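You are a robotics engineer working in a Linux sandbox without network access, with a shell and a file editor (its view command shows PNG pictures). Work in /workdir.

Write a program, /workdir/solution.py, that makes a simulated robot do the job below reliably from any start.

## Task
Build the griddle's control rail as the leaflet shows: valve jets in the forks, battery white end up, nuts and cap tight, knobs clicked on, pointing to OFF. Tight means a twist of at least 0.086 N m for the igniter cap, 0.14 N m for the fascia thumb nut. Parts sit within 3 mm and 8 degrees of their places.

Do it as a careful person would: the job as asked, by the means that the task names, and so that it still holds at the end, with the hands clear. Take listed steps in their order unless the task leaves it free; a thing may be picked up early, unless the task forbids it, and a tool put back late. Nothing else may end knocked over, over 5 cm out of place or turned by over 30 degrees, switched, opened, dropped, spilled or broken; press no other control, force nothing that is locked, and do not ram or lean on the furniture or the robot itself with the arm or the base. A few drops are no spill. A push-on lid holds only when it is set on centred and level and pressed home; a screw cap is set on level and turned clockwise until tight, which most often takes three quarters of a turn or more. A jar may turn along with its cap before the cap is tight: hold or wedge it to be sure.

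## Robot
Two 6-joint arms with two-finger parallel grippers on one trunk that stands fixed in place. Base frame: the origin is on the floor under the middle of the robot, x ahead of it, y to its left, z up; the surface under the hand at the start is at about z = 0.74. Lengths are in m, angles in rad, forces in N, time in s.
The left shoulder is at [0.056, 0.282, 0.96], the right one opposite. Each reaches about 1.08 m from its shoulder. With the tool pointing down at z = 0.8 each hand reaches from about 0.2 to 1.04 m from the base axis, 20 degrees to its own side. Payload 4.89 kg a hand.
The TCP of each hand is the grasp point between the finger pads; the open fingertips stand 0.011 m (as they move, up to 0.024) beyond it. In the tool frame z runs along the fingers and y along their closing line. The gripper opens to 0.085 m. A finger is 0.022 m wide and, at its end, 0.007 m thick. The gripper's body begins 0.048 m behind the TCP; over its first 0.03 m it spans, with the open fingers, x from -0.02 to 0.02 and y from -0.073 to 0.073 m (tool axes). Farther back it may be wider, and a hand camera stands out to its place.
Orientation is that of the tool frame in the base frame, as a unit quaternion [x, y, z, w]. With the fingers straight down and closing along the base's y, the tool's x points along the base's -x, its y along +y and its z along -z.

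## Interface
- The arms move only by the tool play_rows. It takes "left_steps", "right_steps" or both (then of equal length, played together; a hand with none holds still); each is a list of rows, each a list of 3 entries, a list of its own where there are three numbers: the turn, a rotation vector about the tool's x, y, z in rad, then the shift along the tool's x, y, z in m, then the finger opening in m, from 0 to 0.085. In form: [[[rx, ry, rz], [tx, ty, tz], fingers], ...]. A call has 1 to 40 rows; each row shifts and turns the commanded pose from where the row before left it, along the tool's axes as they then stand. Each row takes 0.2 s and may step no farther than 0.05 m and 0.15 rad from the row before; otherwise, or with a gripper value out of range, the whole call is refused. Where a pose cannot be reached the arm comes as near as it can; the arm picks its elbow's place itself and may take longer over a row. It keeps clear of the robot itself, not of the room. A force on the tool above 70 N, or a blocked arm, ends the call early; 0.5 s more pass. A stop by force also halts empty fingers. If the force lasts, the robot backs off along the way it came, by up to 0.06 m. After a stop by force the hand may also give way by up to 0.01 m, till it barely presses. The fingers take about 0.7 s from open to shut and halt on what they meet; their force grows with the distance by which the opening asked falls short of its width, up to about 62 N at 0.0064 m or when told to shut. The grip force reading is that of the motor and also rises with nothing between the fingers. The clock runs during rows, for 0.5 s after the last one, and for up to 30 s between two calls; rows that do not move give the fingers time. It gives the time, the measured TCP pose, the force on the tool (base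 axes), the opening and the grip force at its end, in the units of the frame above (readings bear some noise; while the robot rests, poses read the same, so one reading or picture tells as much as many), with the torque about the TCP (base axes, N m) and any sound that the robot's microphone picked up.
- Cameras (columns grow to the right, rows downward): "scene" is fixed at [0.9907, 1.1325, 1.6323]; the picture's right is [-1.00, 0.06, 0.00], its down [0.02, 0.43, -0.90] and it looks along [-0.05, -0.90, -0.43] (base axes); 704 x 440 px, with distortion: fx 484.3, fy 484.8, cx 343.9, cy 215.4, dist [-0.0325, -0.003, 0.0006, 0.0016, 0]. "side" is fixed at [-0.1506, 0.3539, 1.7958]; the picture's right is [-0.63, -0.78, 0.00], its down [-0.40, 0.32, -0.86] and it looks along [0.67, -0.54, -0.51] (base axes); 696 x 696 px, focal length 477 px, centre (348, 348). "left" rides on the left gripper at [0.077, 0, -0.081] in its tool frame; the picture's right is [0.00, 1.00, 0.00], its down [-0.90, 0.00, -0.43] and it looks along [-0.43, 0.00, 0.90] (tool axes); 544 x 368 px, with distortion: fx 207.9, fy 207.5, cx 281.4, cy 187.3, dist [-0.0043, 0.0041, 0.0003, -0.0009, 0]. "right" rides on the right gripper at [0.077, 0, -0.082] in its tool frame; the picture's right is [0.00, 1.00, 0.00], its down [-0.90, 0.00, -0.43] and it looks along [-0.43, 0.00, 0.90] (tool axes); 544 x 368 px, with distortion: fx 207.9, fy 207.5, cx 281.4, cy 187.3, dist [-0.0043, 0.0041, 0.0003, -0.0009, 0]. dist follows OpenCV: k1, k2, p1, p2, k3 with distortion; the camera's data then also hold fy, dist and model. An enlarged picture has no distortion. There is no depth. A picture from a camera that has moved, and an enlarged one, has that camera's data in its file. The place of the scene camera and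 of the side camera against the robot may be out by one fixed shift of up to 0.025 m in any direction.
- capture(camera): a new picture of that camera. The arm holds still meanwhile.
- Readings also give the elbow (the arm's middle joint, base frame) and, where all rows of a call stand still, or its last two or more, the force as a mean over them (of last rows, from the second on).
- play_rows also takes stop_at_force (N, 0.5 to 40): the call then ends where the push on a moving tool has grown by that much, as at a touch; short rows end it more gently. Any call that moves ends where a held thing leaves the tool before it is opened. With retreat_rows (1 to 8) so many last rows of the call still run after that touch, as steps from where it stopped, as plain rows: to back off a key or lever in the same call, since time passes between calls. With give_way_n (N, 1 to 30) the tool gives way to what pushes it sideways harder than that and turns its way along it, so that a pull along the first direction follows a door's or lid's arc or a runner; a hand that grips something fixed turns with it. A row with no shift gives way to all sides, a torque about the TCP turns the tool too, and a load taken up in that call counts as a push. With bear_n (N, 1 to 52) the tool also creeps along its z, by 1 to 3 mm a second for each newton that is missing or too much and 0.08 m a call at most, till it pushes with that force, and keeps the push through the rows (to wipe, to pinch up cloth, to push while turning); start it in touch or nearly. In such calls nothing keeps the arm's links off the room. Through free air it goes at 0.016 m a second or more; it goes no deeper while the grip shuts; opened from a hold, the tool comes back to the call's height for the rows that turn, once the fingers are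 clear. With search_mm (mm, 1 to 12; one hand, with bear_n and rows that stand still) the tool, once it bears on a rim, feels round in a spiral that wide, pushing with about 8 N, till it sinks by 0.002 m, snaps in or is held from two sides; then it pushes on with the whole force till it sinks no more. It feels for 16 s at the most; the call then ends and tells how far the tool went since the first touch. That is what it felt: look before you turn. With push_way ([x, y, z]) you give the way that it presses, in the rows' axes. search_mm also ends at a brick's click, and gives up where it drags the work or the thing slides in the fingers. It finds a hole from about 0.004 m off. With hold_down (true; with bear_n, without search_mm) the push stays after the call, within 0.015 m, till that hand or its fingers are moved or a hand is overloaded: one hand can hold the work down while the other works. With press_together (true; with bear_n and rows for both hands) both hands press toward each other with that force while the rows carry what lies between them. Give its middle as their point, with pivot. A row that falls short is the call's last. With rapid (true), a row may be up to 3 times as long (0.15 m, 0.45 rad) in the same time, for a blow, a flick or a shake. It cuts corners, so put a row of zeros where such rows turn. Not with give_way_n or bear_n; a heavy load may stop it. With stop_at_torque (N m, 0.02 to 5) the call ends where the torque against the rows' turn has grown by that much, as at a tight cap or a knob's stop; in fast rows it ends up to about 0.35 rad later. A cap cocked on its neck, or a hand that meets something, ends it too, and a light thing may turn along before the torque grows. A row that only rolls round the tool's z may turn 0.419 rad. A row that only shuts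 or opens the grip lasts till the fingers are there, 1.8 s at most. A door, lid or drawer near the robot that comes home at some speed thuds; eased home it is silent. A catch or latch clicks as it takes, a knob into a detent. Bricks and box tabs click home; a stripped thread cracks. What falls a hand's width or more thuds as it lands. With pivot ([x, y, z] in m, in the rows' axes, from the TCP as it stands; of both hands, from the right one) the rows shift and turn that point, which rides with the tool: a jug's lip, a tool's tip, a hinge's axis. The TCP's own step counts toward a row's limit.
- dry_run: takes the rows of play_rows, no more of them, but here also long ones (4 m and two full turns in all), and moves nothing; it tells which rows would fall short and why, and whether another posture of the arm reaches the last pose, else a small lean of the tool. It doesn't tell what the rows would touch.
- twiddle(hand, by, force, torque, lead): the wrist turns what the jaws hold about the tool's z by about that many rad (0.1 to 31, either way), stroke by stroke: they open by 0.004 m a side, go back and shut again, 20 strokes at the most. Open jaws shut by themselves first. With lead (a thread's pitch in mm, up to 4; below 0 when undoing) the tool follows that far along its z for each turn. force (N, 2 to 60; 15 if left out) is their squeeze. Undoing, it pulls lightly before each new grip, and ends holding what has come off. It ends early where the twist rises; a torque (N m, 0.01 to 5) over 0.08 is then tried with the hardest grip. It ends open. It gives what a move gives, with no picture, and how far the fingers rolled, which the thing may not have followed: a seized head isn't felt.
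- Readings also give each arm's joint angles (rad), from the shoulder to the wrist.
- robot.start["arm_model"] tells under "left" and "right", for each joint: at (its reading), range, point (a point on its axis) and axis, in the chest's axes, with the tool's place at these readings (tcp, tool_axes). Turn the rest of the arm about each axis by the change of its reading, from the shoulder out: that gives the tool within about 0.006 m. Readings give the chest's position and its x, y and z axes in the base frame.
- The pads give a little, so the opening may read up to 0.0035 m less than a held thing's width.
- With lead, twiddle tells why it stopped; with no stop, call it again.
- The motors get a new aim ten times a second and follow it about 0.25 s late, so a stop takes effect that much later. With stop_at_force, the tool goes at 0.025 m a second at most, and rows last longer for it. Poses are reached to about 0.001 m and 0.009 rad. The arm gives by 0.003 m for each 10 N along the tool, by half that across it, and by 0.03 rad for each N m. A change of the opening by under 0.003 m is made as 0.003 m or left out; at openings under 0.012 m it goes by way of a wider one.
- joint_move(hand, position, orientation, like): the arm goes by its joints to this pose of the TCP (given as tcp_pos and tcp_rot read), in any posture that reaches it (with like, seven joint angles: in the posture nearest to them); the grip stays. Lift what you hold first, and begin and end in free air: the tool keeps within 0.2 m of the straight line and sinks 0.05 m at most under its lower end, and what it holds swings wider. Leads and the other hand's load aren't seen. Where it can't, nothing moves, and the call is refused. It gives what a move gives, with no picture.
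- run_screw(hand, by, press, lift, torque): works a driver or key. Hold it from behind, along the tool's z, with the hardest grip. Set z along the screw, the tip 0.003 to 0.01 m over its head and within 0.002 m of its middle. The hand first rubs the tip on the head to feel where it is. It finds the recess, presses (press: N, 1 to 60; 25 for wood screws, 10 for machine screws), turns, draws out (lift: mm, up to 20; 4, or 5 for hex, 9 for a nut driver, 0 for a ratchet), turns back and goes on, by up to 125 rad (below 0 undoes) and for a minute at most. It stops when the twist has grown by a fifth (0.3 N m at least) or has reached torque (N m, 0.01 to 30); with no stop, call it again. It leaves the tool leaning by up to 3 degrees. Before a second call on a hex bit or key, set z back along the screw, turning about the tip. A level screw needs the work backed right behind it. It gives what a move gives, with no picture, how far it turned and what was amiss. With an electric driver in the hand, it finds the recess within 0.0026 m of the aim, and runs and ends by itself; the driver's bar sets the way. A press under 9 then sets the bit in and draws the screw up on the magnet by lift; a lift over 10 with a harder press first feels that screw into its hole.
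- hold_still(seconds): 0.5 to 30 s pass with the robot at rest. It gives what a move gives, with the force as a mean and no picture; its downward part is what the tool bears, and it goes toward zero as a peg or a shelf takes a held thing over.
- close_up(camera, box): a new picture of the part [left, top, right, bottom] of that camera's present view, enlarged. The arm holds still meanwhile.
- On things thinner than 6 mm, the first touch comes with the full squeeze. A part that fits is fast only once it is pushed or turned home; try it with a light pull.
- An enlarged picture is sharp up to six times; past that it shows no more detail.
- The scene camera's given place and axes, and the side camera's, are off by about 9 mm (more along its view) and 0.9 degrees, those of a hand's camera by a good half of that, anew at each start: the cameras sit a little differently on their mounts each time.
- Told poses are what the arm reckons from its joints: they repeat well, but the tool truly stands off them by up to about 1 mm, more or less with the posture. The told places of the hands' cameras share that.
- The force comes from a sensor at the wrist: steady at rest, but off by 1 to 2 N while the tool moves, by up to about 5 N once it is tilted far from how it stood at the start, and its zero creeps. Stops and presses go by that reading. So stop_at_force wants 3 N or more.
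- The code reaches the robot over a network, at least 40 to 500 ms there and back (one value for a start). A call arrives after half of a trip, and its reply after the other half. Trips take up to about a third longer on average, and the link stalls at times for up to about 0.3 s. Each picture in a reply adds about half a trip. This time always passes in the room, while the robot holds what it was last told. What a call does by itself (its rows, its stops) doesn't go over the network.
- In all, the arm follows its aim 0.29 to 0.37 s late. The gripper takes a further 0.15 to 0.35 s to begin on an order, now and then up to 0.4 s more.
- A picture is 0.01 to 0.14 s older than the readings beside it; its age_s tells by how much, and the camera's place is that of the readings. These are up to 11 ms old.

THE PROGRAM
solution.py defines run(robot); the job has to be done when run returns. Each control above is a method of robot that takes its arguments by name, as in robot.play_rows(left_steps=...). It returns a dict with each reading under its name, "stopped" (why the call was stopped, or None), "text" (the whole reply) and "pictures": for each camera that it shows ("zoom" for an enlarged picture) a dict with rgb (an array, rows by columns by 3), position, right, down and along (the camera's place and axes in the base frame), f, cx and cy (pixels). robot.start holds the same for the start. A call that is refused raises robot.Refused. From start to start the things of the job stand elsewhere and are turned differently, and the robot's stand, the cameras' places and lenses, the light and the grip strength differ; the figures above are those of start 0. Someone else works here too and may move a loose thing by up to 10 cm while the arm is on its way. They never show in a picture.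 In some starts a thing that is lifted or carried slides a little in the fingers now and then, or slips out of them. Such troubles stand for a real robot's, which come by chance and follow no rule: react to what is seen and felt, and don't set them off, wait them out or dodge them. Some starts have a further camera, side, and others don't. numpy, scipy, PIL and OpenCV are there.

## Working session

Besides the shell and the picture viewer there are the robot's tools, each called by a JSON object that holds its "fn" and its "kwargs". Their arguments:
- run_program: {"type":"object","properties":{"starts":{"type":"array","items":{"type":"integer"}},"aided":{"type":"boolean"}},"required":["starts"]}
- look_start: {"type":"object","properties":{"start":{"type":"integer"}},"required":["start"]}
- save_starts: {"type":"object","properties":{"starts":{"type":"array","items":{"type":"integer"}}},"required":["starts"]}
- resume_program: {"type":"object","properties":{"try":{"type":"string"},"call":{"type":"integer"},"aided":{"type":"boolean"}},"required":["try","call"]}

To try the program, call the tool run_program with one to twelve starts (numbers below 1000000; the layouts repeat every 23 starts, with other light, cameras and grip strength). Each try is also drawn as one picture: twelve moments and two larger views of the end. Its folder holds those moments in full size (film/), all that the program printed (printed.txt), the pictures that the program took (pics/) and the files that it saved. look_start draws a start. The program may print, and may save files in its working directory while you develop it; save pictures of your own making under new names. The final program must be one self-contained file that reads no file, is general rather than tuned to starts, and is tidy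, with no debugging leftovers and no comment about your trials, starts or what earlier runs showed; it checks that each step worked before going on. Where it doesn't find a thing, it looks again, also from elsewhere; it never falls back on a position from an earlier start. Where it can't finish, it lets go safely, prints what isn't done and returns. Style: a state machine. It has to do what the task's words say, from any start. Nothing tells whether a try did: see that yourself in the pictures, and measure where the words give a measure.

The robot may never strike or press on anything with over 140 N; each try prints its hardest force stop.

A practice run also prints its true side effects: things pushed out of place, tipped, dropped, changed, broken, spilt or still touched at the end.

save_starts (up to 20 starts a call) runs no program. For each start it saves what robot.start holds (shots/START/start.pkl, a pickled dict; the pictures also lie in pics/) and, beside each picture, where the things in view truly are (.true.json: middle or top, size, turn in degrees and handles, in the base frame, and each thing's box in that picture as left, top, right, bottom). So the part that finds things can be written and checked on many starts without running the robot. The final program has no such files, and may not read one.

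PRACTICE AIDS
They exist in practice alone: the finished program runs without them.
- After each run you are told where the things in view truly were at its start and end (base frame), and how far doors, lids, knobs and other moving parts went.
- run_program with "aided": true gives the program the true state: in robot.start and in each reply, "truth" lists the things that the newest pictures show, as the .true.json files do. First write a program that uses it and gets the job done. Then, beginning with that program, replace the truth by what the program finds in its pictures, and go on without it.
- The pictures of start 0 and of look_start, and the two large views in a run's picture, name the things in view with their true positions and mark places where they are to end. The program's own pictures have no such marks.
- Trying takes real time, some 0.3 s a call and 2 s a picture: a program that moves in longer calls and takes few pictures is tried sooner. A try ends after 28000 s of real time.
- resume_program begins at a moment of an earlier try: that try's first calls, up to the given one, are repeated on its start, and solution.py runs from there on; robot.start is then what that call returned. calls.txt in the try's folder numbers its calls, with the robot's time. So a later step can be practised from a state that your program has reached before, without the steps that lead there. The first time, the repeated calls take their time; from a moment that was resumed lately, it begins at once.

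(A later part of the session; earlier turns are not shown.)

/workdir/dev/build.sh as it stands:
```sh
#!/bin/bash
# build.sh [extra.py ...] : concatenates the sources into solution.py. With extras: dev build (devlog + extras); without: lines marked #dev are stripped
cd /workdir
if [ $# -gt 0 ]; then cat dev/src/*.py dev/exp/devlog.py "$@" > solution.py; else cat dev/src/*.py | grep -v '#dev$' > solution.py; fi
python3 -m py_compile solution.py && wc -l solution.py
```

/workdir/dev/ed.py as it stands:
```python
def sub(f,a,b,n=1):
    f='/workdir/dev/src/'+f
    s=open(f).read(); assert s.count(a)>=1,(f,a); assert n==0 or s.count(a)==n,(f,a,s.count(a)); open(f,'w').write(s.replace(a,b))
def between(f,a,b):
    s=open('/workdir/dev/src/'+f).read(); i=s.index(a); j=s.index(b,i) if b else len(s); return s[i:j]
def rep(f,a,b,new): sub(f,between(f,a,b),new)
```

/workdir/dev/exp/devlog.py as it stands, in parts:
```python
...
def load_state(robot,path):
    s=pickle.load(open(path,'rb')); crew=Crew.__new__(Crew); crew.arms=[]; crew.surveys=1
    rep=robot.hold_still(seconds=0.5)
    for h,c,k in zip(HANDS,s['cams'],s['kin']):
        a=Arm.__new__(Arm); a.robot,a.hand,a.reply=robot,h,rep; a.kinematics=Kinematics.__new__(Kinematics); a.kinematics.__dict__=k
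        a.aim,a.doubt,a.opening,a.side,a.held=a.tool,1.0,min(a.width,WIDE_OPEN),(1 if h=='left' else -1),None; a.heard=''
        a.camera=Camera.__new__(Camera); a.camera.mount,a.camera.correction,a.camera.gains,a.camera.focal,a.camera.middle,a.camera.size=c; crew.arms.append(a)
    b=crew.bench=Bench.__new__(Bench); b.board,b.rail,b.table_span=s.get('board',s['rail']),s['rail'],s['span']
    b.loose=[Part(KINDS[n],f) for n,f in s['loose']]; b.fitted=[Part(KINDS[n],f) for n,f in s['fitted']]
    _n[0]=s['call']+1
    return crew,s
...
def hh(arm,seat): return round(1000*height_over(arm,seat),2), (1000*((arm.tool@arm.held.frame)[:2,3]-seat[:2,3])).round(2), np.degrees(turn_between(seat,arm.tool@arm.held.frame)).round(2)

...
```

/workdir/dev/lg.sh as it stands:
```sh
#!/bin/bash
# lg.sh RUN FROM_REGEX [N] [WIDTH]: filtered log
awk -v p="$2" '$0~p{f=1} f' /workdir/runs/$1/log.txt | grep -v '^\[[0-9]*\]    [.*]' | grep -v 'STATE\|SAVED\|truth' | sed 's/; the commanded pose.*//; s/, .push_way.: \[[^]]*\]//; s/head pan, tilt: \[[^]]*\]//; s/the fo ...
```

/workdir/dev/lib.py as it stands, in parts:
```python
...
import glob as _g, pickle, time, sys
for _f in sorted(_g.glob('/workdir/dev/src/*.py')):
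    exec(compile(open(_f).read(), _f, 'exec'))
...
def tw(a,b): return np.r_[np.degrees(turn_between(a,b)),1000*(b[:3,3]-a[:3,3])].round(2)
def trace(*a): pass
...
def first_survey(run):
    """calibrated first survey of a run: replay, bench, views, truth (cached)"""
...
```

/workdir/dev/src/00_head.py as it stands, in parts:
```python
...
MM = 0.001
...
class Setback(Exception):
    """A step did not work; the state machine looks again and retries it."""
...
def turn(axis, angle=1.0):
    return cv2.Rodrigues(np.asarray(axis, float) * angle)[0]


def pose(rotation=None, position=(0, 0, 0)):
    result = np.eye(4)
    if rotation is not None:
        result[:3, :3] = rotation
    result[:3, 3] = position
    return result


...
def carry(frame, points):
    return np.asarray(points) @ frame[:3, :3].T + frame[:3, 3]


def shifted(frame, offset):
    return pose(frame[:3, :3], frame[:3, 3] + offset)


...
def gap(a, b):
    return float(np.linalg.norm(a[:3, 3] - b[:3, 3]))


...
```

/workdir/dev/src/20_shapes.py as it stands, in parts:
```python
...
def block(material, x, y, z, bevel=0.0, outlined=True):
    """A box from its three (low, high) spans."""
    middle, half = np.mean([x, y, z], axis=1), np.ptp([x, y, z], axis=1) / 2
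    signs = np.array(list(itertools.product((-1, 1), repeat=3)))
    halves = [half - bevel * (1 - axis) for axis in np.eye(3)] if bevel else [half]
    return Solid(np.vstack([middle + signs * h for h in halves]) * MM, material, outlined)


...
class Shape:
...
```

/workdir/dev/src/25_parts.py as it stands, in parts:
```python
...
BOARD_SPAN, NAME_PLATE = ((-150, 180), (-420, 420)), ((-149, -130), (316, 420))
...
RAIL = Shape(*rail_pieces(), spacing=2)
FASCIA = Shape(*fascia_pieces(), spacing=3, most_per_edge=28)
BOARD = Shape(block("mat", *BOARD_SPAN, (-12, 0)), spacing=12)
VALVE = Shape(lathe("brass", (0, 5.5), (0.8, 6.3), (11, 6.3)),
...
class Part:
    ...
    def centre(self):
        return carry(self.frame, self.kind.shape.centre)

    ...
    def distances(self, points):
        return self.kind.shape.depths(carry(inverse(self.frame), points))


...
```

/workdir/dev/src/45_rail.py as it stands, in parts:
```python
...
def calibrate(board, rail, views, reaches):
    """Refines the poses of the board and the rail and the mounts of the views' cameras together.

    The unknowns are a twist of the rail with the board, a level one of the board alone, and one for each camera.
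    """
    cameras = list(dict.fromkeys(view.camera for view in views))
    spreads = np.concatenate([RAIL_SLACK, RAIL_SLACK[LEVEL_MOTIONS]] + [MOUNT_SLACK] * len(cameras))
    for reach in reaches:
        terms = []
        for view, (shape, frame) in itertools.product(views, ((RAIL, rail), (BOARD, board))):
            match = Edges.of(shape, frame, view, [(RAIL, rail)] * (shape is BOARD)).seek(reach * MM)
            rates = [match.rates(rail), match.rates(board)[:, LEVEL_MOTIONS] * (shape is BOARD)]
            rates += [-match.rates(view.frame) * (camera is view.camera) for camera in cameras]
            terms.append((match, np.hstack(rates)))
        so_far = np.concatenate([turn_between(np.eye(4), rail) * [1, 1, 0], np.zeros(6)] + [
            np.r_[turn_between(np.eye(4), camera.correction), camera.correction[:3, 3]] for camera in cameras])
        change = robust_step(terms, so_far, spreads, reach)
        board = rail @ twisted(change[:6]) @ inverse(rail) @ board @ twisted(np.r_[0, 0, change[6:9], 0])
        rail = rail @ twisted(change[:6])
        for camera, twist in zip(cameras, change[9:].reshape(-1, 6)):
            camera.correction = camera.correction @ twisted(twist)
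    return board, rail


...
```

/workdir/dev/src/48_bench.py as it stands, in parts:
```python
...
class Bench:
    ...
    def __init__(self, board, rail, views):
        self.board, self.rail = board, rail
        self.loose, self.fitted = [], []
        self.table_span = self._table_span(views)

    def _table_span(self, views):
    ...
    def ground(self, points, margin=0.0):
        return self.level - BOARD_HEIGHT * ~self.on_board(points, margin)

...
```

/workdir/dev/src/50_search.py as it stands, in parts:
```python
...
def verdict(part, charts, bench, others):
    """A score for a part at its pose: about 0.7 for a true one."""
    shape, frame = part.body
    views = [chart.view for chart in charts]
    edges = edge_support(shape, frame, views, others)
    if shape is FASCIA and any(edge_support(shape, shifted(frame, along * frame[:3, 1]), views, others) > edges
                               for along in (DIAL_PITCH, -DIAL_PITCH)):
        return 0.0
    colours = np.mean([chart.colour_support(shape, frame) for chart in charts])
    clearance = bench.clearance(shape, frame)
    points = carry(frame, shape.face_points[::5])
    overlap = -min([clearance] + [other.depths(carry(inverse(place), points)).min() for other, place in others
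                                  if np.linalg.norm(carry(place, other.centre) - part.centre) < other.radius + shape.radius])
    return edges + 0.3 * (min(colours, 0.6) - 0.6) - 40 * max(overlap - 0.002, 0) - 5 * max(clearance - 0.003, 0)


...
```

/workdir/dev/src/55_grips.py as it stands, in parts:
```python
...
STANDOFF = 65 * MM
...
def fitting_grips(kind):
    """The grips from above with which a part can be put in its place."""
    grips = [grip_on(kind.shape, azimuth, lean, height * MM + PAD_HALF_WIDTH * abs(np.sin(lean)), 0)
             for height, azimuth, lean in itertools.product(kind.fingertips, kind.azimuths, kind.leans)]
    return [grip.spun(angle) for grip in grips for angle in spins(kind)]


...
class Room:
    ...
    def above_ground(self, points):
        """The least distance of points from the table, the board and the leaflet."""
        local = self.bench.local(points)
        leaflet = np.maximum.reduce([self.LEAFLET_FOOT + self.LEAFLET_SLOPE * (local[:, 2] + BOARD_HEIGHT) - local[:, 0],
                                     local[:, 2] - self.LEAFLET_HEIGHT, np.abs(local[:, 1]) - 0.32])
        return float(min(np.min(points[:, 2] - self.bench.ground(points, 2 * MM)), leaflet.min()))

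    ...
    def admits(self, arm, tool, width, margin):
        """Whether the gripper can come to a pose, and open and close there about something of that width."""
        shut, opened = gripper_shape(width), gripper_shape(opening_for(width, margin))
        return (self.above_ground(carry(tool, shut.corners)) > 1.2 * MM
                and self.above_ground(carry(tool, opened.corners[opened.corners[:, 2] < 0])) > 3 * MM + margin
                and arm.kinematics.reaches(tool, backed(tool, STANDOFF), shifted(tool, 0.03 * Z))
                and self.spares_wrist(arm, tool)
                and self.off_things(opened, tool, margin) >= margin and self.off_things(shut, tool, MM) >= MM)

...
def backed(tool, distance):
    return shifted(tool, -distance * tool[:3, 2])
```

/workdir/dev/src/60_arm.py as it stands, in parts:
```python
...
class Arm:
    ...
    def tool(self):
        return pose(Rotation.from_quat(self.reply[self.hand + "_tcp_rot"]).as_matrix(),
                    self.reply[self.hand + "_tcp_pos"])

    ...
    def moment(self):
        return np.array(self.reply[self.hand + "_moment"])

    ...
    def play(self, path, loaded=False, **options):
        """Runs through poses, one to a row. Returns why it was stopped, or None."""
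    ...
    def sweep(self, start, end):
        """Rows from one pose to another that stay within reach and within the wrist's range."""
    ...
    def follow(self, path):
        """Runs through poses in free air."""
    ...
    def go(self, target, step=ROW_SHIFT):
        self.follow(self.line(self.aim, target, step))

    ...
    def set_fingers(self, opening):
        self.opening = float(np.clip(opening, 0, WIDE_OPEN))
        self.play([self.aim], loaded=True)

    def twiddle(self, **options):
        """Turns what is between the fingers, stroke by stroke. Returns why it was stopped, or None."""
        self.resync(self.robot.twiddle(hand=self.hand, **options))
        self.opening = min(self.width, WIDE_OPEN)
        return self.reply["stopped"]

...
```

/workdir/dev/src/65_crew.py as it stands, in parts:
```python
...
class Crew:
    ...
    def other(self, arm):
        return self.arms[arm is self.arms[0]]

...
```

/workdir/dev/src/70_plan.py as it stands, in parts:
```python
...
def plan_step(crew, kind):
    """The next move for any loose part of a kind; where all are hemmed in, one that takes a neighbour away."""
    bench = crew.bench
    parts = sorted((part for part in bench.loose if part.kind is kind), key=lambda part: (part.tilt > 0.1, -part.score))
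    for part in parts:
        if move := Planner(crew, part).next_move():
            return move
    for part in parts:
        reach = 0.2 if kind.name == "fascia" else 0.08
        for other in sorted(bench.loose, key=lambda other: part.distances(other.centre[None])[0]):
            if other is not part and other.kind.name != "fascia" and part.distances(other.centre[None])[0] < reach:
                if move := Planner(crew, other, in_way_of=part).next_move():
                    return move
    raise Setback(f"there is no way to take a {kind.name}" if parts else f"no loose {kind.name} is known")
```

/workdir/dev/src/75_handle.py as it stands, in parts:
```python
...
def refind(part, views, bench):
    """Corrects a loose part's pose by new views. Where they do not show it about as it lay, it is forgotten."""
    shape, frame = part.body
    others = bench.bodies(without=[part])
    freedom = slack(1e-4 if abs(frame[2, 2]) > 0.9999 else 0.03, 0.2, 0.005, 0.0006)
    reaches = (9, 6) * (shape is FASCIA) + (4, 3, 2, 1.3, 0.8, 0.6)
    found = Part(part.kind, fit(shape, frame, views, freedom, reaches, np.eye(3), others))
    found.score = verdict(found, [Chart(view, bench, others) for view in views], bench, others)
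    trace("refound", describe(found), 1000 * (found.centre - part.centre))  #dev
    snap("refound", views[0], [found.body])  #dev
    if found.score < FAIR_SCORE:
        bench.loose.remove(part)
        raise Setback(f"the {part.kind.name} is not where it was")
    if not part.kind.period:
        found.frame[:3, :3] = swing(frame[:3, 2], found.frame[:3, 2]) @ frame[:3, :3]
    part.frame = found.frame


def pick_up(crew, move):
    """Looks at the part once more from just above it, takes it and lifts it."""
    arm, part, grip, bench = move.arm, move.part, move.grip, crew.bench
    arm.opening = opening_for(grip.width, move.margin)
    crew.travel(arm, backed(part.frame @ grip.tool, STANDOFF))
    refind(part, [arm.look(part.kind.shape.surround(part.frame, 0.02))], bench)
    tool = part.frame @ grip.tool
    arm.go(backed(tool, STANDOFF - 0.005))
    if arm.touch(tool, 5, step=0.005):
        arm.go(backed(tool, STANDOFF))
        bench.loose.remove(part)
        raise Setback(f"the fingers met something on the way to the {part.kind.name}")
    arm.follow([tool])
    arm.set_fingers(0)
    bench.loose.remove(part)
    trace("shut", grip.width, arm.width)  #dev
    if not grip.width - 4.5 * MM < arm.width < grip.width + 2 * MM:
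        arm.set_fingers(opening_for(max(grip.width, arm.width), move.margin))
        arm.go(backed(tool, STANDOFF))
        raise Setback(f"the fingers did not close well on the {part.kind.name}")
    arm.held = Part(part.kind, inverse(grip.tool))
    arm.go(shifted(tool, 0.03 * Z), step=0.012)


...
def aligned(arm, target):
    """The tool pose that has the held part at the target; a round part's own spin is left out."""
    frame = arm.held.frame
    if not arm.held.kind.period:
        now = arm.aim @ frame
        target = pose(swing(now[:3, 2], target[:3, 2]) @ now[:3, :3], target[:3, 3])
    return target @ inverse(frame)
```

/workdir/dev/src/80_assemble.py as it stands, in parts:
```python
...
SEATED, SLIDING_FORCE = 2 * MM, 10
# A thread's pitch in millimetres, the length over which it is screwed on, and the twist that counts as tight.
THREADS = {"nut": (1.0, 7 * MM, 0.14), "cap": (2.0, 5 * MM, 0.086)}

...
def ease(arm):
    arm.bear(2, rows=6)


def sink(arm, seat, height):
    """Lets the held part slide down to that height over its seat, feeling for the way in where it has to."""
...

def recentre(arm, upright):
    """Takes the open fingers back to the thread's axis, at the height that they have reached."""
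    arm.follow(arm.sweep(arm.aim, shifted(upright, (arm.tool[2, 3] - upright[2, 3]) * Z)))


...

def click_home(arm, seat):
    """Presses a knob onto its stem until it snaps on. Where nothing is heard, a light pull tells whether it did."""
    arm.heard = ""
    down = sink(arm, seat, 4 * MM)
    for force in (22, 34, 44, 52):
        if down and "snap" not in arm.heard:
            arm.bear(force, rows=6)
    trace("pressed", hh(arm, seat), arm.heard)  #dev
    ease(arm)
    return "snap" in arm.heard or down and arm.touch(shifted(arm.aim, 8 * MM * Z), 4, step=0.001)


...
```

View /tmp/m.png

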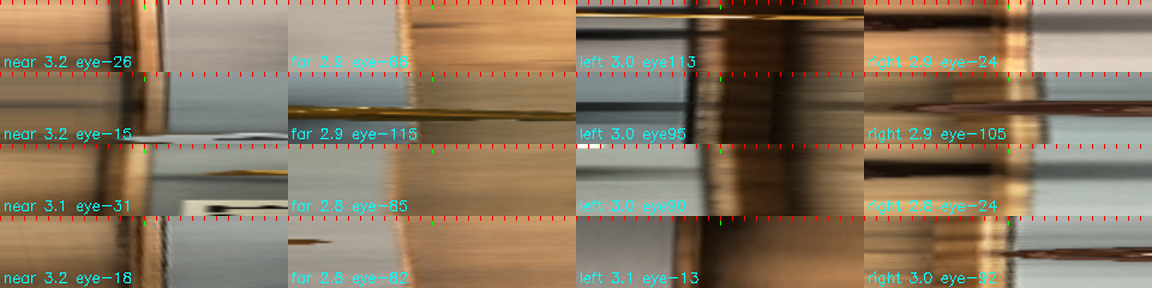

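```bash
cd /workdir/dev && cat > /tmp/e.py <<'EOF'
import sys; sys.path.insert(0,'/workdir/dev')
from ed import *
sub('25_parts.py','''BOARD = Shape(block("mat", *BOARD_SPAN, (-12, 0)), spacing=12)''','''MAT = Shape(block("mat", *(np.array(BOARD_SPAN) + (2, -2)), (-0.4, 0)), spacing=12)''')
sub('45_rail.py','((RAIL, rail), (BOARD, board))','((RAIL, rail), (MAT, board))')
sub('45_rail.py','(shape is BOARD)','(shape is MAT)',2)
sub('55_grips.py','self.bench.ground(points, 2 * MM)), leaflet','self.bench.ground(points, 3.5 * MM)), leaflet')
sub('50_search.py','''    colours = np.mean([chart''','''    if any(np.linalg.norm(carry(place, other.centre) - part.centre) < 0.01 for other, place in others if other is shape):
        return 0.0
    colours = np.mean([chart''')
sub('48_bench.py','''        self.loose, self.fitted = [], []
''','''        self.loose, self.fitted = [], []
        self.shunned = []  # tool poses at which a grip has failed
''')
sub('55_grips.py','''        return (self.above_ground(carry(tool, shut.corners)) > 1.2 * MM
''','''        return (not any(gap(tool, failed) < 6 * MM and np.abs(np.diag(failed[:3, :3].T @ tool[:3, :3])).min() > 0.9
                        for failed in self.bench.shunned)
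                and self.above_ground(carry(tool, shut.corners)) > 1.2 * MM
''')
sub('75_handle.py','''        bench.loose.remove(part)
        raise Setback(f"the fingers met''','''        bench.loose.remove(part)
        bench.shunned.append(tool)
        raise Setback(f"the fingers met''')
sub('75_handle.py','''        arm.go(backed(tool, STANDOFF))
        raise Setback(f"the fingers did not''','''        arm.go(backed(tool, STANDOFF))
        bench.shunned.append(tool)
        raise Setback(f"the fingers did not''')
sub('70_plan.py','''    raise Setback(f"there is no way to take''','''    bench.shunned.clear()
    bench.loose = [other for other in bench.loose if all(part.distances(other.centre[None])[0] > 0.04 for part in parts)]
    raise Setback(f"there is no way to take''')
rep('80_assemble.py','def recentre','def click_home','''def recentre(arm, tool):
    """Takes the open fingers back to the thread's axis."""
    arm.follow(arm.sweep(arm.aim, tool))


def tighten(arm, upright, wanted):
    """Turns on with the hardest grip until the wrist feels the wanted twist. Returns the most that it felt."""
    opening, twists = arm.opening, []
    for _ in range(3):
        arm.set_fingers(0)
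        unloaded = arm.moment[2]
        for _ in range(5):
            arm.play([arm.aim @ pose(turn(Z, angle)) for angle in (0.06, 0.12, 0.18)], loaded=True)
            twists.append(arm.moment[2] - unloaded)
            if len(twists) > 1 and min(twists[-2:]) > wanted:
                break
        arm.set_fingers(opening)
        recentre(arm, upright)
        trace("twists", np.round(twists, 2))  #dev
        if min(twists[-2:]) > wanted:
            break
    return sorted(twists)[-2]


def screw_home(arm, seat):
    """Sets a nut or the cap on its thread and turns it tight. One that binds early is undone again."""
    kind = arm.held.kind
    pitch, turns, tight = THREADS[kind.name]
    down = sink(arm, seat, (pitch * turns + 5) * MM)
    ease(arm)
    if not down:
        return False
    lowest = shifted(aligned(arm, seat), (seat[2, 3] + fitting_grips(kind)[0].tool[2, 3] - aligned(arm, seat)[2, 3]) * Z)
    for _ in range(4):
        stopped = arm.twiddle(by=2 * np.pi * np.clip(turns + 1, 1.5, 3), force=15, torque=tight, lead=pitch)
        turns -= abs(arm.reply["fingers rolled"]) / (2 * np.pi)
        upright = shifted(lowest, max(pitch * turns, 1.5) * MM * Z)
        recentre(arm, upright)
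        trace("twiddled", hh(arm, seat), turns)  #dev
        if stopped and turns < 0.6:
            break
    if turns < 0.6 and tighten(arm, upright, tight + 0.05) > tight:
        return True
    arm.twiddle(by=-2 * np.pi * min(THREADS[kind.name][1] - turns + 1, 4.9), force=30, lead=-pitch)
    arm.set_fingers(0)
    return False


''')
sub('80_assemble.py','''# A thread's pitch in millimetres, the length over which it is screwed on, and the twist that counts as tight.
THREADS = {"nut": (1.0, 7 * MM, 0.14), "cap": (2.0, 5 * MM, 0.086)}''','''# A thread's pitch in millimetres, the turns that it takes, and the twist that counts as tight.
THREADS = {"nut": (1.0, 6, 0.14), "cap": (2.0, 2, 0.086)}''')
EOF
python3 /tmp/e.py; sed -i 's/b.loose=\[Part(KINDS\[n\],f) for n,f in d\[.loose.\]\];/b.shunned=[]; &/' lib.py; sed -i 's/    b.loose=\[Part(KINDS\[n\],f) for n,f in s/    b.shunned=[]; b.loose=[Part(KINDS[n],f) for n,f in s/' exp/devlog.py; grep -c shunned lib.py exp/devlog.py; grep -n 'BOARD\b' src/* _m.py _n.py lib.py
cat > /tmp/t.py <<'EOF'
exec(open('lib.py').read())
for run,cx,cy in (('020_start4',.795,-.115),('020_start5',.795,.035),('020_start6',.795,-.115),('020_start7',.795,-.115),('020_start8',.795,-.165),('020_start9',.845,-.115)):
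    if _os.path.exists(f'/workdir/runs/{run}/cal.pk'): _os.remove(f'/workdir/runs/{run}/cal.pk')
    r,b,sv,T=first_survey(run); o=pose(None,(cx,cy,.752)); print(run,tw(o,b.board),tw(o,b.rail))
EOF
python3 /tmp/t.py; grep -h -m2 'twiddle' /workdir/runs/020_start5/calls.txt; grep -rn 'fingers rolled' --include=*.py . | head
```

```text
lib.py:1
exp/devlog.py:1
020_start4 [ 0.    0.   -0.07 -0.3   0.09  0.41] [ 0.    0.   -0.05 -0.45 -0.26  0.41]
020_start5 [ 0.    0.    0.01  0.26 -1.71 -0.03] [ 0.    0.    0.04 -0.03 -0.74 -0.03]
020_start6 [ 0.    0.    0.05 -0.71  0.1   1.69] [ 0.    0.   -0.05 -1.03  0.13  1.69]
020_start7 [ 0.    0.    0.04 -0.4   0.93  0.54] [ 0.    0.    0.02 -1.06  0.47  0.54]
020_start8 [0.   0.   0.02 0.1  0.65 0.41] [ 0.    0.   -0.01 -0.56 -0.42  0.41]
020_start9 [ 0.    0.   -0.22 -0.41 -1.01  0.82] [ 0.    0.   -0.16 -0.83 -1.3   0.82]
234 543.5 s twiddle
236 614.1 s twiddle
./src/80_assemble.py:148:        turns -= abs(arm.reply["fingers rolled"]) / (2 * np.pi)
```

```bash
cd /workdir/dev && python3 - <<'EOF'
from ed import *
sub('80_assemble.py','(pitch * turns + 5) * MM','(pitch * turns + 4) * MM')
EOF
cat > /workdir/solution.py <<'EOF'
def run(robot):
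    r = robot.twiddle(hand="left", by=0.3, force=15, lead=1.0)
    print({k: v for k, v in r.items() if k not in ("pictures", "text") and "_" not in k})
    print(r["text"][-400:])
EOF
```

```text
(no output)
```

{"fn": "resume_program", "kwargs": {"try": "020_start5", "call": 1}}

```text
start 5: the program ran to its end; ended at 6 s after 1 calls; force stops 0; side effects: none; picture: runs/021_start5/film.png
truly, at the start (base frame, m): gas valve middle [0.867, 0.33, 0.783], turned -144.0 degrees; gas valve middle [0.787, 0.327, 0.783], turned -76.0 degrees; gas valve middle [0.799, 0.423, 0.783], turned 154.0 degrees; gas valve middle [0.696, 0.154, 0.783], turned 75.0 degrees; igniter barrel middle [0.68, 0.243, 0.778], turned 150.0 degrees; igniter battery middle [0.635, -0.082, 0.765], turned -55.0 degrees; control fascia middle [0.902, 0.073, 0.757], turned 92.0 degrees; burner knob middle [0.617, -0.25, 0.753], turned 176.0 degrees; burner knob middle [0.72, -0.396, 0.76], turned -35.0 degrees; burner knob middle [0.753, -0.298, 0.765], turned -106.0 degrees; burner knob middle [0.839, -0.337, 0.765], turned 47.0 degrees; igniter cap middle [0.679, -0.089, 0.766], turned -41.0 degrees; fascia thumb nut middle [0.626, 0.006, 0.751], turned 92.0 degrees; fascia thumb nut middle [0.69, -0.15, 0.759], turned -90.0 degrees; gas rail middle [0.795, 0.048, 0.798], turned -90.0 degrees
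truly, at the end (base frame, m): gas valve middle [0.867, 0.33, 0.783], turned -144.0 degrees; gas valve middle [0.787, 0.327, 0.783], turned -76.0 degrees; gas valve middle [0.799, 0.423, 0.783], turned 154.0 degrees; gas valve middle [0.696, 0.154, 0.783], turned 75.0 degrees; igniter barrel middle [0.68, 0.243, 0.778], turned 150.0 degrees; igniter battery middle [0.635, -0.082, 0.765], turned -55.0 degrees; control fascia middle [0.902, 0.073, 0.757], turned 92.0 degrees; burner knob middle [0.617, -0.25, 0.753], turned 176.0 degrees; burner knob middle [0.72, -0.396, 0.76], turned -35.0 degrees; burner knob middle [0.753, -0.298, 0.765], turned -106.0 degrees; burner knob middle [0.839, -0.337, 0.765], turned 47.0 degrees; igniter cap middle [0.679, -0.089, 0.766], turned -41.0 degrees; fascia thumb nut middle [0.626, 0.006, 0.751], turned 92.0 degrees; fascia thumb nut middle [0.69, -0.15, 0.759], turned -90.0 degrees; gas rail middle [0.795, 0.048, 0.798], turned -90.0 degrees
{'stopped': 'the jaws are shut, and hold nothing', 'time': 6.0, 'chest position': [0.0, -0.0001, 0.9598], 'chest axes': [[1.0, 0.0, 0.0], [0.0, 1.0, 0.0], [0.0, 0.0, 1.0]], 'fingers rolled': 0.0, 'strokes': 0}
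ht_mean force: [0.39, 0.81, 0.21]
right_moment: [-0.15, 0.09, 0.0]
right_opening: 0.0852
right_finger_force: 0.0
right_joint angles: [-0.702, -0.106, 0.0, 1.911, 1.808, 1.573, -0.702]
right_elbow: [0.0299, -0.3859, 1.383]
chest position: [0.0, -0.0001, 0.9598]
chest axes: [[1.0, 0.0, 0.0], [0.0, 1.0, 0.0], [0.0, 0.0, 1.0]]
fingers rolled: 0.0
strokes: 0
stopped: the jaws are shut, and hold nothing
```

```bash
cd /workdir/dev && ./build.sh dev/exp/none.py
```

```text
2595 solution.py
```

{"fn": "run_program", "kwargs": {"starts": [10,11,12,13,14,15], "aided": true}}

```text
start 10: the program ran to its end; ended at 1193 s after 450 calls; force stops 0; side effects: none; picture: runs/022_start10/film.png
truly, at the start (base frame, m): gas valve middle [0.674, -0.062, 0.783], turned -90.0 degrees; gas valve middle [0.739, 0.167, 0.783], turned 79.0 degrees; gas valve middle [0.66, 0.127, 0.783], turned 140.0 degrees; gas valve middle [0.907, 0.226, 0.783], turned -154.0 degrees; igniter barrel middle [0.796, 0.249, 0.778], turned -138.0 degrees; igniter battery middle [0.607, -0.235, 0.765], turned 130.0 degrees; control fascia middle [0.925, -0.165, 0.757], turned -90.0 degrees; burner knob middle [0.747, -0.594, 0.76], turned 8.0 degrees; burner knob middle [0.719, -0.42, 0.765], turned -74.0 degrees; burner knob middle [0.751, -0.497, 0.765], turned -82.0 degrees; burner knob middle [0.881, -0.453, 0.765], turned 21.0 degrees; igniter cap middle [0.695, -0.287, 0.766], turned -44.0 degrees; fascia thumb nut middle [0.617, -0.187, 0.747], turned -154.0 degrees; fascia thumb nut middle [0.69, -0.35, 0.759], turned -90.0 degrees; gas rail middle [0.795, -0.152, 0.798], turned -90.0 degrees
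truly, at the end (base frame, m): gas valve middle [0.81, -0.019, 0.823], turned -90.0 degrees; gas valve middle [0.809, -0.245, 0.823], turned -92.0 degrees; gas valve middle [0.809, -0.309, 0.823], turned -90.0 degrees; gas valve middle [0.81, -0.084, 0.823], turned -89.0 degrees; igniter barrel middle [0.795, -0.165, 0.818], turned 88.0 degrees; igniter battery middle [0.795, -0.165, 0.829], turned 138.0 degrees; control fascia middle [0.794, -0.164, 0.824], turned -90.0 degrees; burner knob middle [0.795, -0.309, 0.846], turned -90.0 degrees; burner knob middle [0.795, -0.245, 0.846], turned -90.0 degrees; burner knob middle [0.795, -0.02, 0.846], turned -91.0 degrees; burner knob middle [0.795, -0.084, 0.846], turned -90.0 degrees; igniter cap middle [0.795, -0.165, 0.848], turned -64.0 degrees; fascia thumb nut middle [0.795, 0.03, 0.837], turned 172.0 degrees; fascia thumb nut middle [0.794, -0.36, 0.837], turned -102.0 degrees
The control rail is built.

start 11: the program ran to its end; ended at 1857 s after 694 calls; force stops 0; side effects: none; picture: runs/022_start11/film.png
truly, at the start (base frame, m): gas valve middle [0.699, 0.133, 0.783], turned 98.0 degrees; gas valve middle [0.77, 0.239, 0.783], turned 126.0 degrees; gas valve middle [0.882, 0.306, 0.783], turned 107.0 degrees; gas valve middle [0.784, 0.322, 0.783], turned 103.0 degrees; igniter barrel middle [0.691, 0.329, 0.778], turned 4.0 degrees; igniter battery middle [0.62, 0.005, 0.747], turned 88.0 degrees; control fascia middle [0.947, -0.022, 0.757], turned 95.0 degrees; burner knob middle [0.677, -0.493, 0.761], turned -62.0 degrees; burner knob middle [0.634, -0.405, 0.759], turned 87.0 degrees; burner knob middle [0.789, -0.363, 0.765], turned -143.0 degrees; burner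 knob middle [0.891, -0.341, 0.765], turned -132.0 degrees; igniter cap middle [0.609, -0.076, 0.754], turned 83.0 degrees; fascia thumb nut middle [0.649, -0.123, 0.759], turned 2.0 degrees; fascia thumb nut middle [0.68, -0.268, 0.759], turned 35.0 degrees
truly, at the end (base frame, m): gas valve middle [0.81, -0.209, 0.823], turned -90.0 degrees; gas valve middle [0.809, 0.015, 0.823], turned -91.0 degrees; gas valve middle [0.809, 0.081, 0.823], turned -90.0 degrees; gas valve middle [0.809, -0.144, 0.823], turned -90.0 degrees; igniter barrel middle [0.794, -0.065, 0.818], turned -2.0 degrees; igniter battery middle [0.795, -0.064, 0.829], turned -64.0 degrees; control fascia middle [0.794, -0.064, 0.824], turned -90.0 degrees; burner knob middle [0.805, -0.32, 0.767], turned -126.0 degrees; burner knob middle [0.795, -0.144, 0.846], turned -90.0 degrees; burner knob middle [0.795, 0.016, 0.846], turned -91.0 degrees; burner knob middle [0.795, 0.081, 0.846], turned -91.0 degrees; igniter cap middle [0.794, -0.065, 0.848], turned 45.0 degrees; fascia thumb nut middle [0.794, 0.13, 0.837], turned -3.0 degrees; fascia thumb nut middle [0.795, -0.26, 0.837], turned 22.0 degrees
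pick: the fascia slipped from the fingers
line_up: the knob slipped from the fingers
choose: there is no way to take a knob
pick: the knob is not where it was
pick: the knob is not where it was
pick: the knob slipped from the fingers
pick: the knob is not where it was
pick: the knob is not where it was
pick: the knob is not where it was
Not done: knob

start 12: the program ran to its end; ended at 1366 s after 550 calls; force stops 0; side effects: none; picture: runs/022_start12/film.png
truly, at the start (base frame, m): gas valve middle [0.666, 0.307, 0.783], turned 180.0 degrees; gas valve middle [0.668, 0.372, 0.783], turned -176.0 degrees; gas valve middle [0.833, 0.437, 0.783], turned 26.0 degrees; gas valve middle [0.642, 0.236, 0.783], turned 82.0 degrees; igniter barrel middle [0.686, 0.154, 0.778], turned -16.0 degrees; igniter battery middle [0.618, -0.111, 0.747], turned -87.0 degrees; control fascia middle [0.925, 0.035, 0.757], turned -90.0 degrees; burner knob middle [0.608, -0.247, 0.753], turned -38.0 degrees; burner knob middle [0.7, -0.406, 0.753], turned -122.0 degrees; burner knob middle [0.869, -0.253, 0.765], turned 71.0 degrees; burner knob middle [0.817, -0.368, 0.765], turned 25.0 degrees; igniter cap middle [0.593, 0.003, 0.754], turned -162.0 degrees; fascia thumb nut middle [0.634, 0.069, 0.749], turned 5.0 degrees; fascia thumb nut middle [0.69, -0.15, 0.759], turned -90.0 degrees; gas rail middle [0.795, 0.048, 0.798], turned -90.0 degrees; griddle board middle [0.81, 0.035, 0.753], turned -90.0 degrees
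truly, at the end (base frame, m): gas valve middle [0.81, 0.179, 0.823], turned -90.0 degrees; gas valve middle [0.81, -0.046, 0.823], turned -90.0 degrees; gas valve middle [0.81, 0.114, 0.823], turned -90.0 degrees; gas valve middle [0.811, -0.111, 0.823], turned -90.0 degrees; igniter barrel middle [0.795, 0.034, 0.818], turned -2.0 degrees; igniter battery middle [0.795, 0.034, 0.829], turned 62.0 degrees; control fascia middle [0.796, 0.033, 0.824], turned -90.0 degrees; burner knob middle [0.796, 0.179, 0.846], turned -90.0 degrees; burner knob middle [0.796, -0.046, 0.846], turned -89.0 degrees; burner knob middle [0.795, 0.114, 0.846], turned -89.0 degrees; burner knob middle [0.796, -0.111, 0.846], turned -88.0 degrees; igniter cap middle [0.795, 0.034, 0.848], turned 120.0 degrees; fascia thumb nut middle [0.796, -0.161, 0.837], turned -16.0 degrees; fascia thumb nut middle [0.795, 0.229, 0.837], turned -86.0 degrees
pick: the valve slipped from the fingers
recover: the valve slipped from the fingers
pick: the cap is not where it was
The control rail is built.

start 13: the program ran to its end; ended at 1278 s after 526 calls; force stops 0; side effects: none; picture: runs/022_start13/film.png
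truly, at the start (base frame, m): gas valve middle [0.705, 0.201, 0.783], turned -169.0 degrees; gas valve middle [0.938, 0.37, 0.783], turned 85.0 degrees; gas valve middle [0.864, 0.3, 0.783], turned -139.0 degrees; gas valve middle [1.0, 0.318, 0.783], turned -23.0 degrees; igniter barrel middle [0.702, 0.29, 0.778], turned -2.0 degrees; igniter battery middle [0.678, -0.038, 0.765], turned 60.0 degrees; control fascia middle [0.992, 0.031, 0.757], turned 93.0 degrees; burner knob middle [0.8, -0.431, 0.765], turned -51.0 degrees; burner knob middle [0.703, -0.34, 0.765], turned 13.0 degrees; burner knob middle [0.932, -0.356, 0.765], turned -141.0 degrees; burner knob middle [0.961, -0.29, 0.765], turned 112.0 degrees; igniter cap middle [0.676, 0.036, 0.754], turned -132.0 degrees; fascia thumb nut middle [0.746, -0.157, 0.759], turned 81.0 degrees; fascia thumb nut middle [0.74, -0.2, 0.759], turned -90.0 degrees
truly, at the end (base frame, m): gas valve middle [0.86, -0.16, 0.823], turned -90.0 degrees; gas valve middle [0.86, 0.065, 0.823], turned -90.0 degrees; gas valve middle [0.86, 0.13, 0.823], turned -90.0 degrees; gas valve middle [0.86, -0.095, 0.823], turned -90.0 degrees; igniter barrel middle [0.845, -0.015, 0.818], turned -2.0 degrees; igniter battery middle [0.845, -0.015, 0.829], turned 55.0 degrees; control fascia middle [0.845, -0.016, 0.824], turned -90.0 degrees; burner knob middle [0.845, -0.095, 0.846], turned -90.0 degrees; burner knob middle [0.845, 0.065, 0.846], turned -90.0 degrees; burner knob middle [0.845, -0.16, 0.846], turned -95.0 degrees; burner knob middle [0.845, 0.13, 0.846], turned -99.0 degrees; igniter cap middle [0.845, -0.015, 0.848], turned -155.0 degrees; fascia thumb nut middle [0.845, 0.18, 0.837], turned 96.0 degrees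; fascia thumb nut middle [0.845, -0.21, 0.837], turned -122.0 degrees
pick: the valve slipped from the fingers
pick: the knob is not where it was
The control rail is built.

start 14: the program ran to its end; ended at 1724 s after 724 calls; force stops 0; side effects: none; picture: runs/022_start14/film.png
truly, at the start (base frame, m): gas valve middle [0.927, 0.351, 0.783], turned -158.0 degrees; gas valve middle [0.81, 0.441, 0.783], turned 138.0 degrees; gas valve middle [0.862, 0.36, 0.783], turned 115.0 degrees; gas valve middle [0.691, 0.252, 0.783], turned -37.0 degrees; igniter barrel middle [0.655, 0.416, 0.778], turned 35.0 degrees; igniter battery middle [0.612, 0.005, 0.765], turned -6.0 degrees; control fascia middle [0.929, 0.013, 0.757], turned 84.0 degrees; burner knob middle [0.749, -0.42, 0.755], turned -158.0 degrees; burner knob middle [0.665, -0.254, 0.765], turned -20.0 degrees; burner knob middle [0.896, -0.357, 0.765], turned 98.0 degrees; burner knob middle [0.941, -0.244, 0.765], turned 46.0 degrees; igniter cap middle [0.626, -0.038, 0.754], turned -90.0 degrees; fascia thumb nut middle [0.637, 0.024, 0.751], turned -90.0 degrees; fascia thumb nut middle [0.69, -0.15, 0.759], turned -90.0 degrees; gas rail middle [0.795, 0.048, 0.798], turned -90.0 degrees
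truly, at the end (base frame, m): gas valve middle [0.811, 0.18, 0.823], turned -90.0 degrees; gas valve middle [0.811, -0.045, 0.823], turned -90.0 degrees; gas valve middle [0.811, 0.115, 0.823], turned -90.0 degrees; gas valve middle [0.811, -0.11, 0.823], turned -90.0 degrees; igniter barrel middle [0.796, 0.035, 0.818], turned -2.0 degrees; igniter battery middle [0.795, 0.035, 0.829], turned -3.0 degrees; control fascia middle [0.796, 0.035, 0.824], turned -90.0 degrees; burner knob middle [0.715, -0.031, 0.767], turned 126.0 degrees; burner knob middle [0.796, 0.18, 0.846], turned -91.0 degrees; burner knob middle [0.797, -0.045, 0.846], turned -90.0 degrees; burner knob middle [0.797, -0.11, 0.846], turned -91.0 degrees; igniter cap middle [0.796, 0.035, 0.848], turned -3.0 degrees; fascia thumb nut middle [0.796, -0.16, 0.837], turned 88.0 degrees; fascia thumb nut middle [0.796, 0.23, 0.837], turned -76.0 degrees
pick: the knob is not where it was
pick: the knob is not where it was
pick: the knob is not where it was
pick: the knob is not where it was
pick: the knob is not where it was
pick: the knob is not where it was
pick: the knob is not where it was
pick: the knob is not where it was
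choose: moving parts about leads nowhere
Not done: knob

start 15: the program ran to its end; ended at 1464 s after 529 calls; force stops 0; side effects: none; picture: runs/022_start15/film.png
truly, at the start (base frame, m): gas valve middle [0.743, 0.321, 0.783], turned 14.0 degrees; gas valve middle [0.933, 0.341, 0.783], turned -48.0 degrees; gas valve middle [0.922, 0.237, 0.783], turned 159.0 degrees; gas valve middle [0.997, 0.264, 0.783], turned -149.0 degrees; igniter barrel middle [0.715, 0.253, 0.778], turned 174.0 degrees; igniter battery middle [0.668, -0.029, 0.747], turned -92.0 degrees; control fascia middle [0.975, -0.065, 0.757], turned -90.0 degrees; burner knob middle [0.816, -0.517, 0.753], turned -20.0 degrees; burner knob middle [0.758, -0.354, 0.765], turned 104.0 degrees; burner knob middle [0.907, -0.351, 0.765], turned -150.0 degrees; burner knob middle [0.95, -0.438, 0.765], turned -156.0 degrees; igniter cap middle [0.76, -0.017, 0.766], turned -105.0 degrees; fascia thumb nut middle [0.666, -0.164, 0.747], turned -20.0 degrees; fascia thumb nut middle [0.744, -0.262, 0.759], turned 12.0 degrees
truly, at the end (base frame, m): gas valve middle [0.86, -0.211, 0.823], turned -90.0 degrees; gas valve middle [0.86, 0.014, 0.823], turned -90.0 degrees; gas valve middle [0.86, 0.079, 0.823], turned -90.0 degrees; gas valve middle [0.86, -0.146, 0.823], turned -90.0 degrees; igniter barrel middle [0.845, -0.066, 0.818], turned 178.0 degrees; igniter battery middle [0.845, -0.066, 0.829], turned 127.0 degrees; control fascia middle [0.846, -0.067, 0.824], turned -90.0 degrees; burner knob middle [0.846, -0.146, 0.846], turned -90.0 degrees; burner knob middle [0.846, -0.211, 0.846], turned -91.0 degrees; burner knob middle [0.846, 0.014,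 0.846], turned -90.0 degrees; burner knob middle [0.846, 0.079, 0.846], turned -90.0 degrees; igniter cap middle [0.845, -0.066, 0.848], turned -89.0 degrees; fascia thumb nut middle [0.845, 0.129, 0.837], turned -31.0 degrees; fascia thumb nut middle [0.845, -0.261, 0.837], turned -15.0 degrees
truly, parts that move: white spares box lid flap turns from 90 (shut) to 0 (open) degrees: 0 at the start, 0 to 0 on the way, 0 at the end
pick: the barrel is not where it was
The control rail is built.
```

```bash
cd /workdir; dev/lg.sh 022_start13 'DONE cap' 120 230 | grep -v 'still there\|HAVE' | cut -c1-200 | grep -v 'stop_at_force.: 5' | head -90
```

```text
[394] DONE cap
[394] MOVE knob [ 801.7 -430.9 765. ] yaw 38.6 tilt 0.0 s 0.82 ('right', True, 0.004) [ 0.8457 -0.0956 0.833 ]
[396] refound knob [ 801.8 -431. 764.9] yaw 39.2 tilt 0.0 s 0.78 [ 0.0778 -0.1472 -0.074 ]
[400] shut 0.0241 0.0241
[403] hold 0.82 True [-0.07 0.01 0.34 -0.14 -0.25 0.85] [ 0.25 -0.26 0.32]
[403] hold 0.82 False [-0.06 -0.02 0.22 0.04 -0.25 0.57] 
[403] track 0.77 [-0. -0. 0. 0.23 -0.16 0.29]
[403] counterpart [-0. 0. 0. -0.08 0.19 -0. ]
[407] > 15 r {'stop_at_force': 4} [845.4 -95.6 884.3] F [-0.2 0.5 0.6] M [-0.07 -0.04 -0.01] w 0.0241 stopped in row 7 (right hand): touch
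[407] touch (17.75, ([-0.6 , -0.18]), ([ 0.01, -0.35, -0.16]))
[408] > 6 r {'bear_n': 10} [845.8 -95.5 867.8] F [-0.5 0. 7.6] M [-0.01 0.1 0. ] w 0.0241 
[408] height (1.25, ([-0.2 , -0.09]), ([ 0.01, -0.35, -0.04]))
[409] > 6 r {'bear_n': 22} [846.1 -95.3 867.6] F [-3.7 -1.3 21.1] M [-0.06 0.22 0. ] w 0.0241 
[410] > 6 r {'bear_n': 34} [846.2 -95.2 865.3] F [-5.2 -2.8 33.5] M [-0.2 0.12 0. ] w 0.0241 heard: snap
[410] pressed (-1.25, ([0.24, 0.07]), ([-0.24, -0.42, -0.16])) snap
[411] > 6 r {'bear_n': 2} [846.4 -95.1 865.4] F [0.7 0.2 1.8] M [-0.08 -0.08 0.01] w 0.0241 
[414] after 0.77 [0.06 0.2 0.13 0.11 0.27 0.29]
[414] DONE knob
[414] MOVE knob [ 933.6 -355.9 764.8] yaw -50.9 tilt 0.0 s 0.82 ('right', True, 0.004) [ 0.8459 -0.1608 0.833 ]
[416] refound knob [ 934.1 -356. 764.8] yaw -50.8 tilt 0.0 s 0.80 [ 0.4802 -0.1106 -0.0411]
[420] shut 0.024 0.0241
[423] hold 0.75 True [-0.05 0.07 1.5 0.4 -0.3 0.51] [ 0.48 -0.31 0.39]
[423] hold 0.76 False [-0.04 0.86 1.52 0.52 -0.32 0.32] 
[423] track 0.76 [-0. 0. 0. -0.03 0.4 0.97]
[423] counterpart [ 0. 0. 0. 0.05 0.03 -0. ]
[427] > 15 r {'stop_at_force': 4} [ 846.1 -160.2 867.5] F [0.1 0. 1.6] M [0.03 0. 0. ] w 0.0237 stopped in row 15 (right hand): touch
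[427] touch (0.2, ([-0.16, -0.32]), ([-0.29, -0.16, 0.04]))
[428] > 6 r {'bear_n': 10} [ 847. -160. 867.3] F [-0.6 -0.3 10.1] M [-0.02 -0.01 0. ] w 0.0237 
[428] height (-0.0, ([0.74, 0.15]), ([ 0.17, -0.16, 0.04]))
[429] > 6 r {'bear_n': 22} [ 847. -160.1 867.1] F [-1.4 -0.9 22.2] M [-0.01 0.02 0. ] w 0.0237 
[430] > 6 r {'bear_n': 34} [ 847. -160.2 865.3] F [-4.4 -1.2 32.8] M [-0.09 0.04 0.02] w 0.0237 heard: snap
[430] pressed (-2.0, ([ 0.94, -0.12]), ([ 0.06, -0.5 , 0.04])) snap
[431] > 6 r {'bear_n': 2} [ 847.3 -160.1 865.4] F [ 2.2 -0.3 1.3] M [-0.02 -0.23 0. ] w 0.0237 
[434] after 0.69 [ 0.09 0.06 -0.31 0.15 -0.01 0.38]
[434] DONE knob
[434] MOVE knob [ 962.5 -290.7 764.9] yaw -157.6 tilt 0.0 s 0.81 ('right', False, 0.004) [ 0.7703 -0.0661 0.752 ]
[436] refound knob [ 962.7 -290.6 764.9] yaw -158.1 tilt 0.0 s 0.78 [ 0.2092 0.0872 -0.0078]
[440] shut 0.024 0.0241
[443] hold 0.53 True [ 0.03 -0.01 -1.42 -0.16 -0.1 -0.81] [-0.44 -0.09 -0.4 ]
[443] hold 0.57 False [-1.22 30.2 4.1 -1.35 -0.25 0.1 ] 
[445] > 5 r {'stop_at_force': 4} [775.5 -66.4 787.9] F [0.2 0.2 1.3] M [-0.02 0.03 0. ] w 0.0237 
[446] > 8 r {'stop_at_force': 3} [775.4 -66.3 785.5] F [-0.2 -0.1 1.5] M [ 0.02 -0.03 0. ] w 0.0237 stopped in row 5 (right hand): touch
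[448] MOVE knob [ 703.8 -339.8 765.2] yaw 103.7 tilt 0.0 s 0.81 ('right', False, 0.004) [ 0.7579 -0.129 0.752 ]
[450] refound knob [ 704.1 -340.3 765.2] yaw 105.6 tilt 0.0 s -0.22 [ 0.2935 -0.4235 -0.002 ]
[450] SETBACK the knob is not where it was
[451] > hold_still r {'seconds': 0.5} [ 705.6 -341.1 850.9] F [0.1 0.7 1.1] M [-0.09 0.02 -0.01] w 0.0355 
[464] track 0.75 [-0. 0. -0.01 0.09 -0.51 1.07]
[468] inspect [ 0.7276 -0.409 0.764 ] ['knob'] knob [ 725.1 -403.7 764.9] yaw 113.0 tilt 0.0 s 0.82
[468] MOVE knob [ 725.1 -403.7 764.9] yaw 113.0 tilt 0.0 s 0.82 ('right', False, 0.004) [ 0.7579 -0.129 0.752 ]
[470] refound knob [ 725.5 -403.6 764.9] yaw 112.8 tilt 0.0 s 0.80 [0.3212 0.1059 0.0111]
[474] shut 0.024 0.0241
[477] hold 0.85 True [ 0.02 0.01 -0.84 -2.4 -0.25 0.46] [-1.06 -0.3 -1.28]
[477] hold 0.85 False [-0.04 0.12 -0.64 -2.36 -0.21 0.46] 
[479] > 5 r {'stop_at_force': 4} [ 757.6 -129.1 787.6] F [-0.1 -0.1 1.3] M [ 0.02 -0.02 0. ] w 0.0241 
[480] > 8 r {'stop_at_force': 3} [ 757.7 -129. 785.2] F [0.2 0.4 1.5] M [-0.04 0. -0.01] w 0.0241 stopped in row 6 (right hand): touch
[482] MOVE knob [771.1 -66.3 764.9] yaw 0.0 tilt 0.0 s 0.00 ('left', True, 0.004) [0.8462 0.1291 0.833 ]
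[486] refound knob [773.9 -66.7 765.1] yaw -1.9 tilt 0.0 s 0.66 [ 2.7336 -0.4089 0.2124]
[490] shut 0.0241 0.0241
[493] hold 0.68 True [ 0.01 0. -0.28 -0.36 -0.57 -0.33] [-0.38 -0.57 -0.29]
[493] hold 0.67 False [ 0.01 0.03 -0.77 -0.36 -0.56 -0.32] 
[493] track 0.67 [-0. 0. -0. -0.09 -0.08 0.76]
[493] counterpart [-0. 0. 0. -0.05 0.27 -0. ]
[497] > 15 l {'stop_at_force': 4} [845.9 129.7 868. ] F [ 0.1 -0.7 1.6] M [0.13 0.03 0.02] w 0.0241 stopped in row 15 (left hand): touch
[497] touch (1.6, ([-0.04, -0.33]), ([-0.12, 0.03, -0.12]))
[498] > 6 l {'bear_n': 10} [846.2 129.6 867.9] F [-0.3 -0.6 9.4] M [0.16 0.08 0.02] w 0.0241 
[498] height (1.5, ([ 0.32, -0.44]), ([-0.14, -0.09, -0.12]))
[499] > 6 l {'bear_n': 22} [846.3 129.8 867.7] F [-0.6 -0.9 21.7] M [0.15 0.11 0.03] w 0.0241 
[500] > 6 l {'bear_n': 34} [846.4 129.4 865.4] F [-4.2 0. 32.1] M [ 0.12 0.15 -0.01] w 0.0241 heard: snap
[500] pressed (-1.0, ([ 0.84, -0.7 ]), ([-0.24, -0.65, -0.12])) snap
[501] > 6 l {'bear_n': 2} [846.4 129.6 865.5] F [ 2.2 -1.8 2.8] M [-0.01 -0.16 0.01] w 0.0241 
[504] after 0.65 [-0. 0.21 0.07 -0.03 0.63 0.99]
[504] DONE knob
[504] MOVE knob [ 759.5 -128.4 764.9] yaw 30.0 tilt 0.0 s 0.00 ('left', True, 0.004) [0.8461 0.064 0.833 ]
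[506] refound knob [ 760.8 -128.5 765.1] yaw 30.3 tilt 0.0 s 0.73 [ 1.3729 -0.0877 0.2616]
[510] shut 0.0241 0.0241
[513] hold 0.8 True [-0.02 0.03 0.34 -0.05 -0.56 -0.05] [-0.06 -0.56 -0.04]
[513] hold 0.8 False [ 0. 0.15 0.18 0.22 -0.57 -0.48] 
[513] track 0.64 [-0. -0. -0. -0.15 0.46 1.06]
[513] counterpart [-0. 0. -0. 0.09 0.1 -0. ]
[517] > 15 l {'stop_at_force': 4} [846.1 65. 885.3] F [-0.1 -0.6 0.5] M [ 0.1 -0.05 0.01] w 0.0241 stopped in row 7 (left hand): touch
[517] touch (18.35, ([-0.01, -0.26]), ([-0.22, -0.05, -0.04]))
[518] > 6 l {'bear_n': 10} [846.2 65.1 867.9] F [ 0. -1. 3.] M [ 0.08 -0.1 0.02] w 0.0241 
[519] > 6 l {'bear_n': 10} [846.6 64.8 867.7] F [-1. -0.4 11.1] M [0.12 0.03 0.02] w 0.0241 
[519] height (0.75, ([ 0.56, -0.41]), ([-0.12, -0.18, -0.04]))
[520] > 6 l {'bear_n': 22} [846.6 64.3 866.3] F [-1. -1. 21.4] M [0.15 0.1 0.02] w 0.0241 heard: snap
[520] pressed (-0.65, ([ 0.61, -0.99]), ([-0.26, -0.27, -0.15])) snap
[521] > 6 l {'bear_n': 2} [846.5 64.6 866.4] F [ 2.4 -1.9 0.6] M [-0.01 -0.19 0.02] w 0.0241 
[524] after 0.74 [ 0.03 0.14 0.12 -0.09 0.17 1.17]
[524] DONE knob
```

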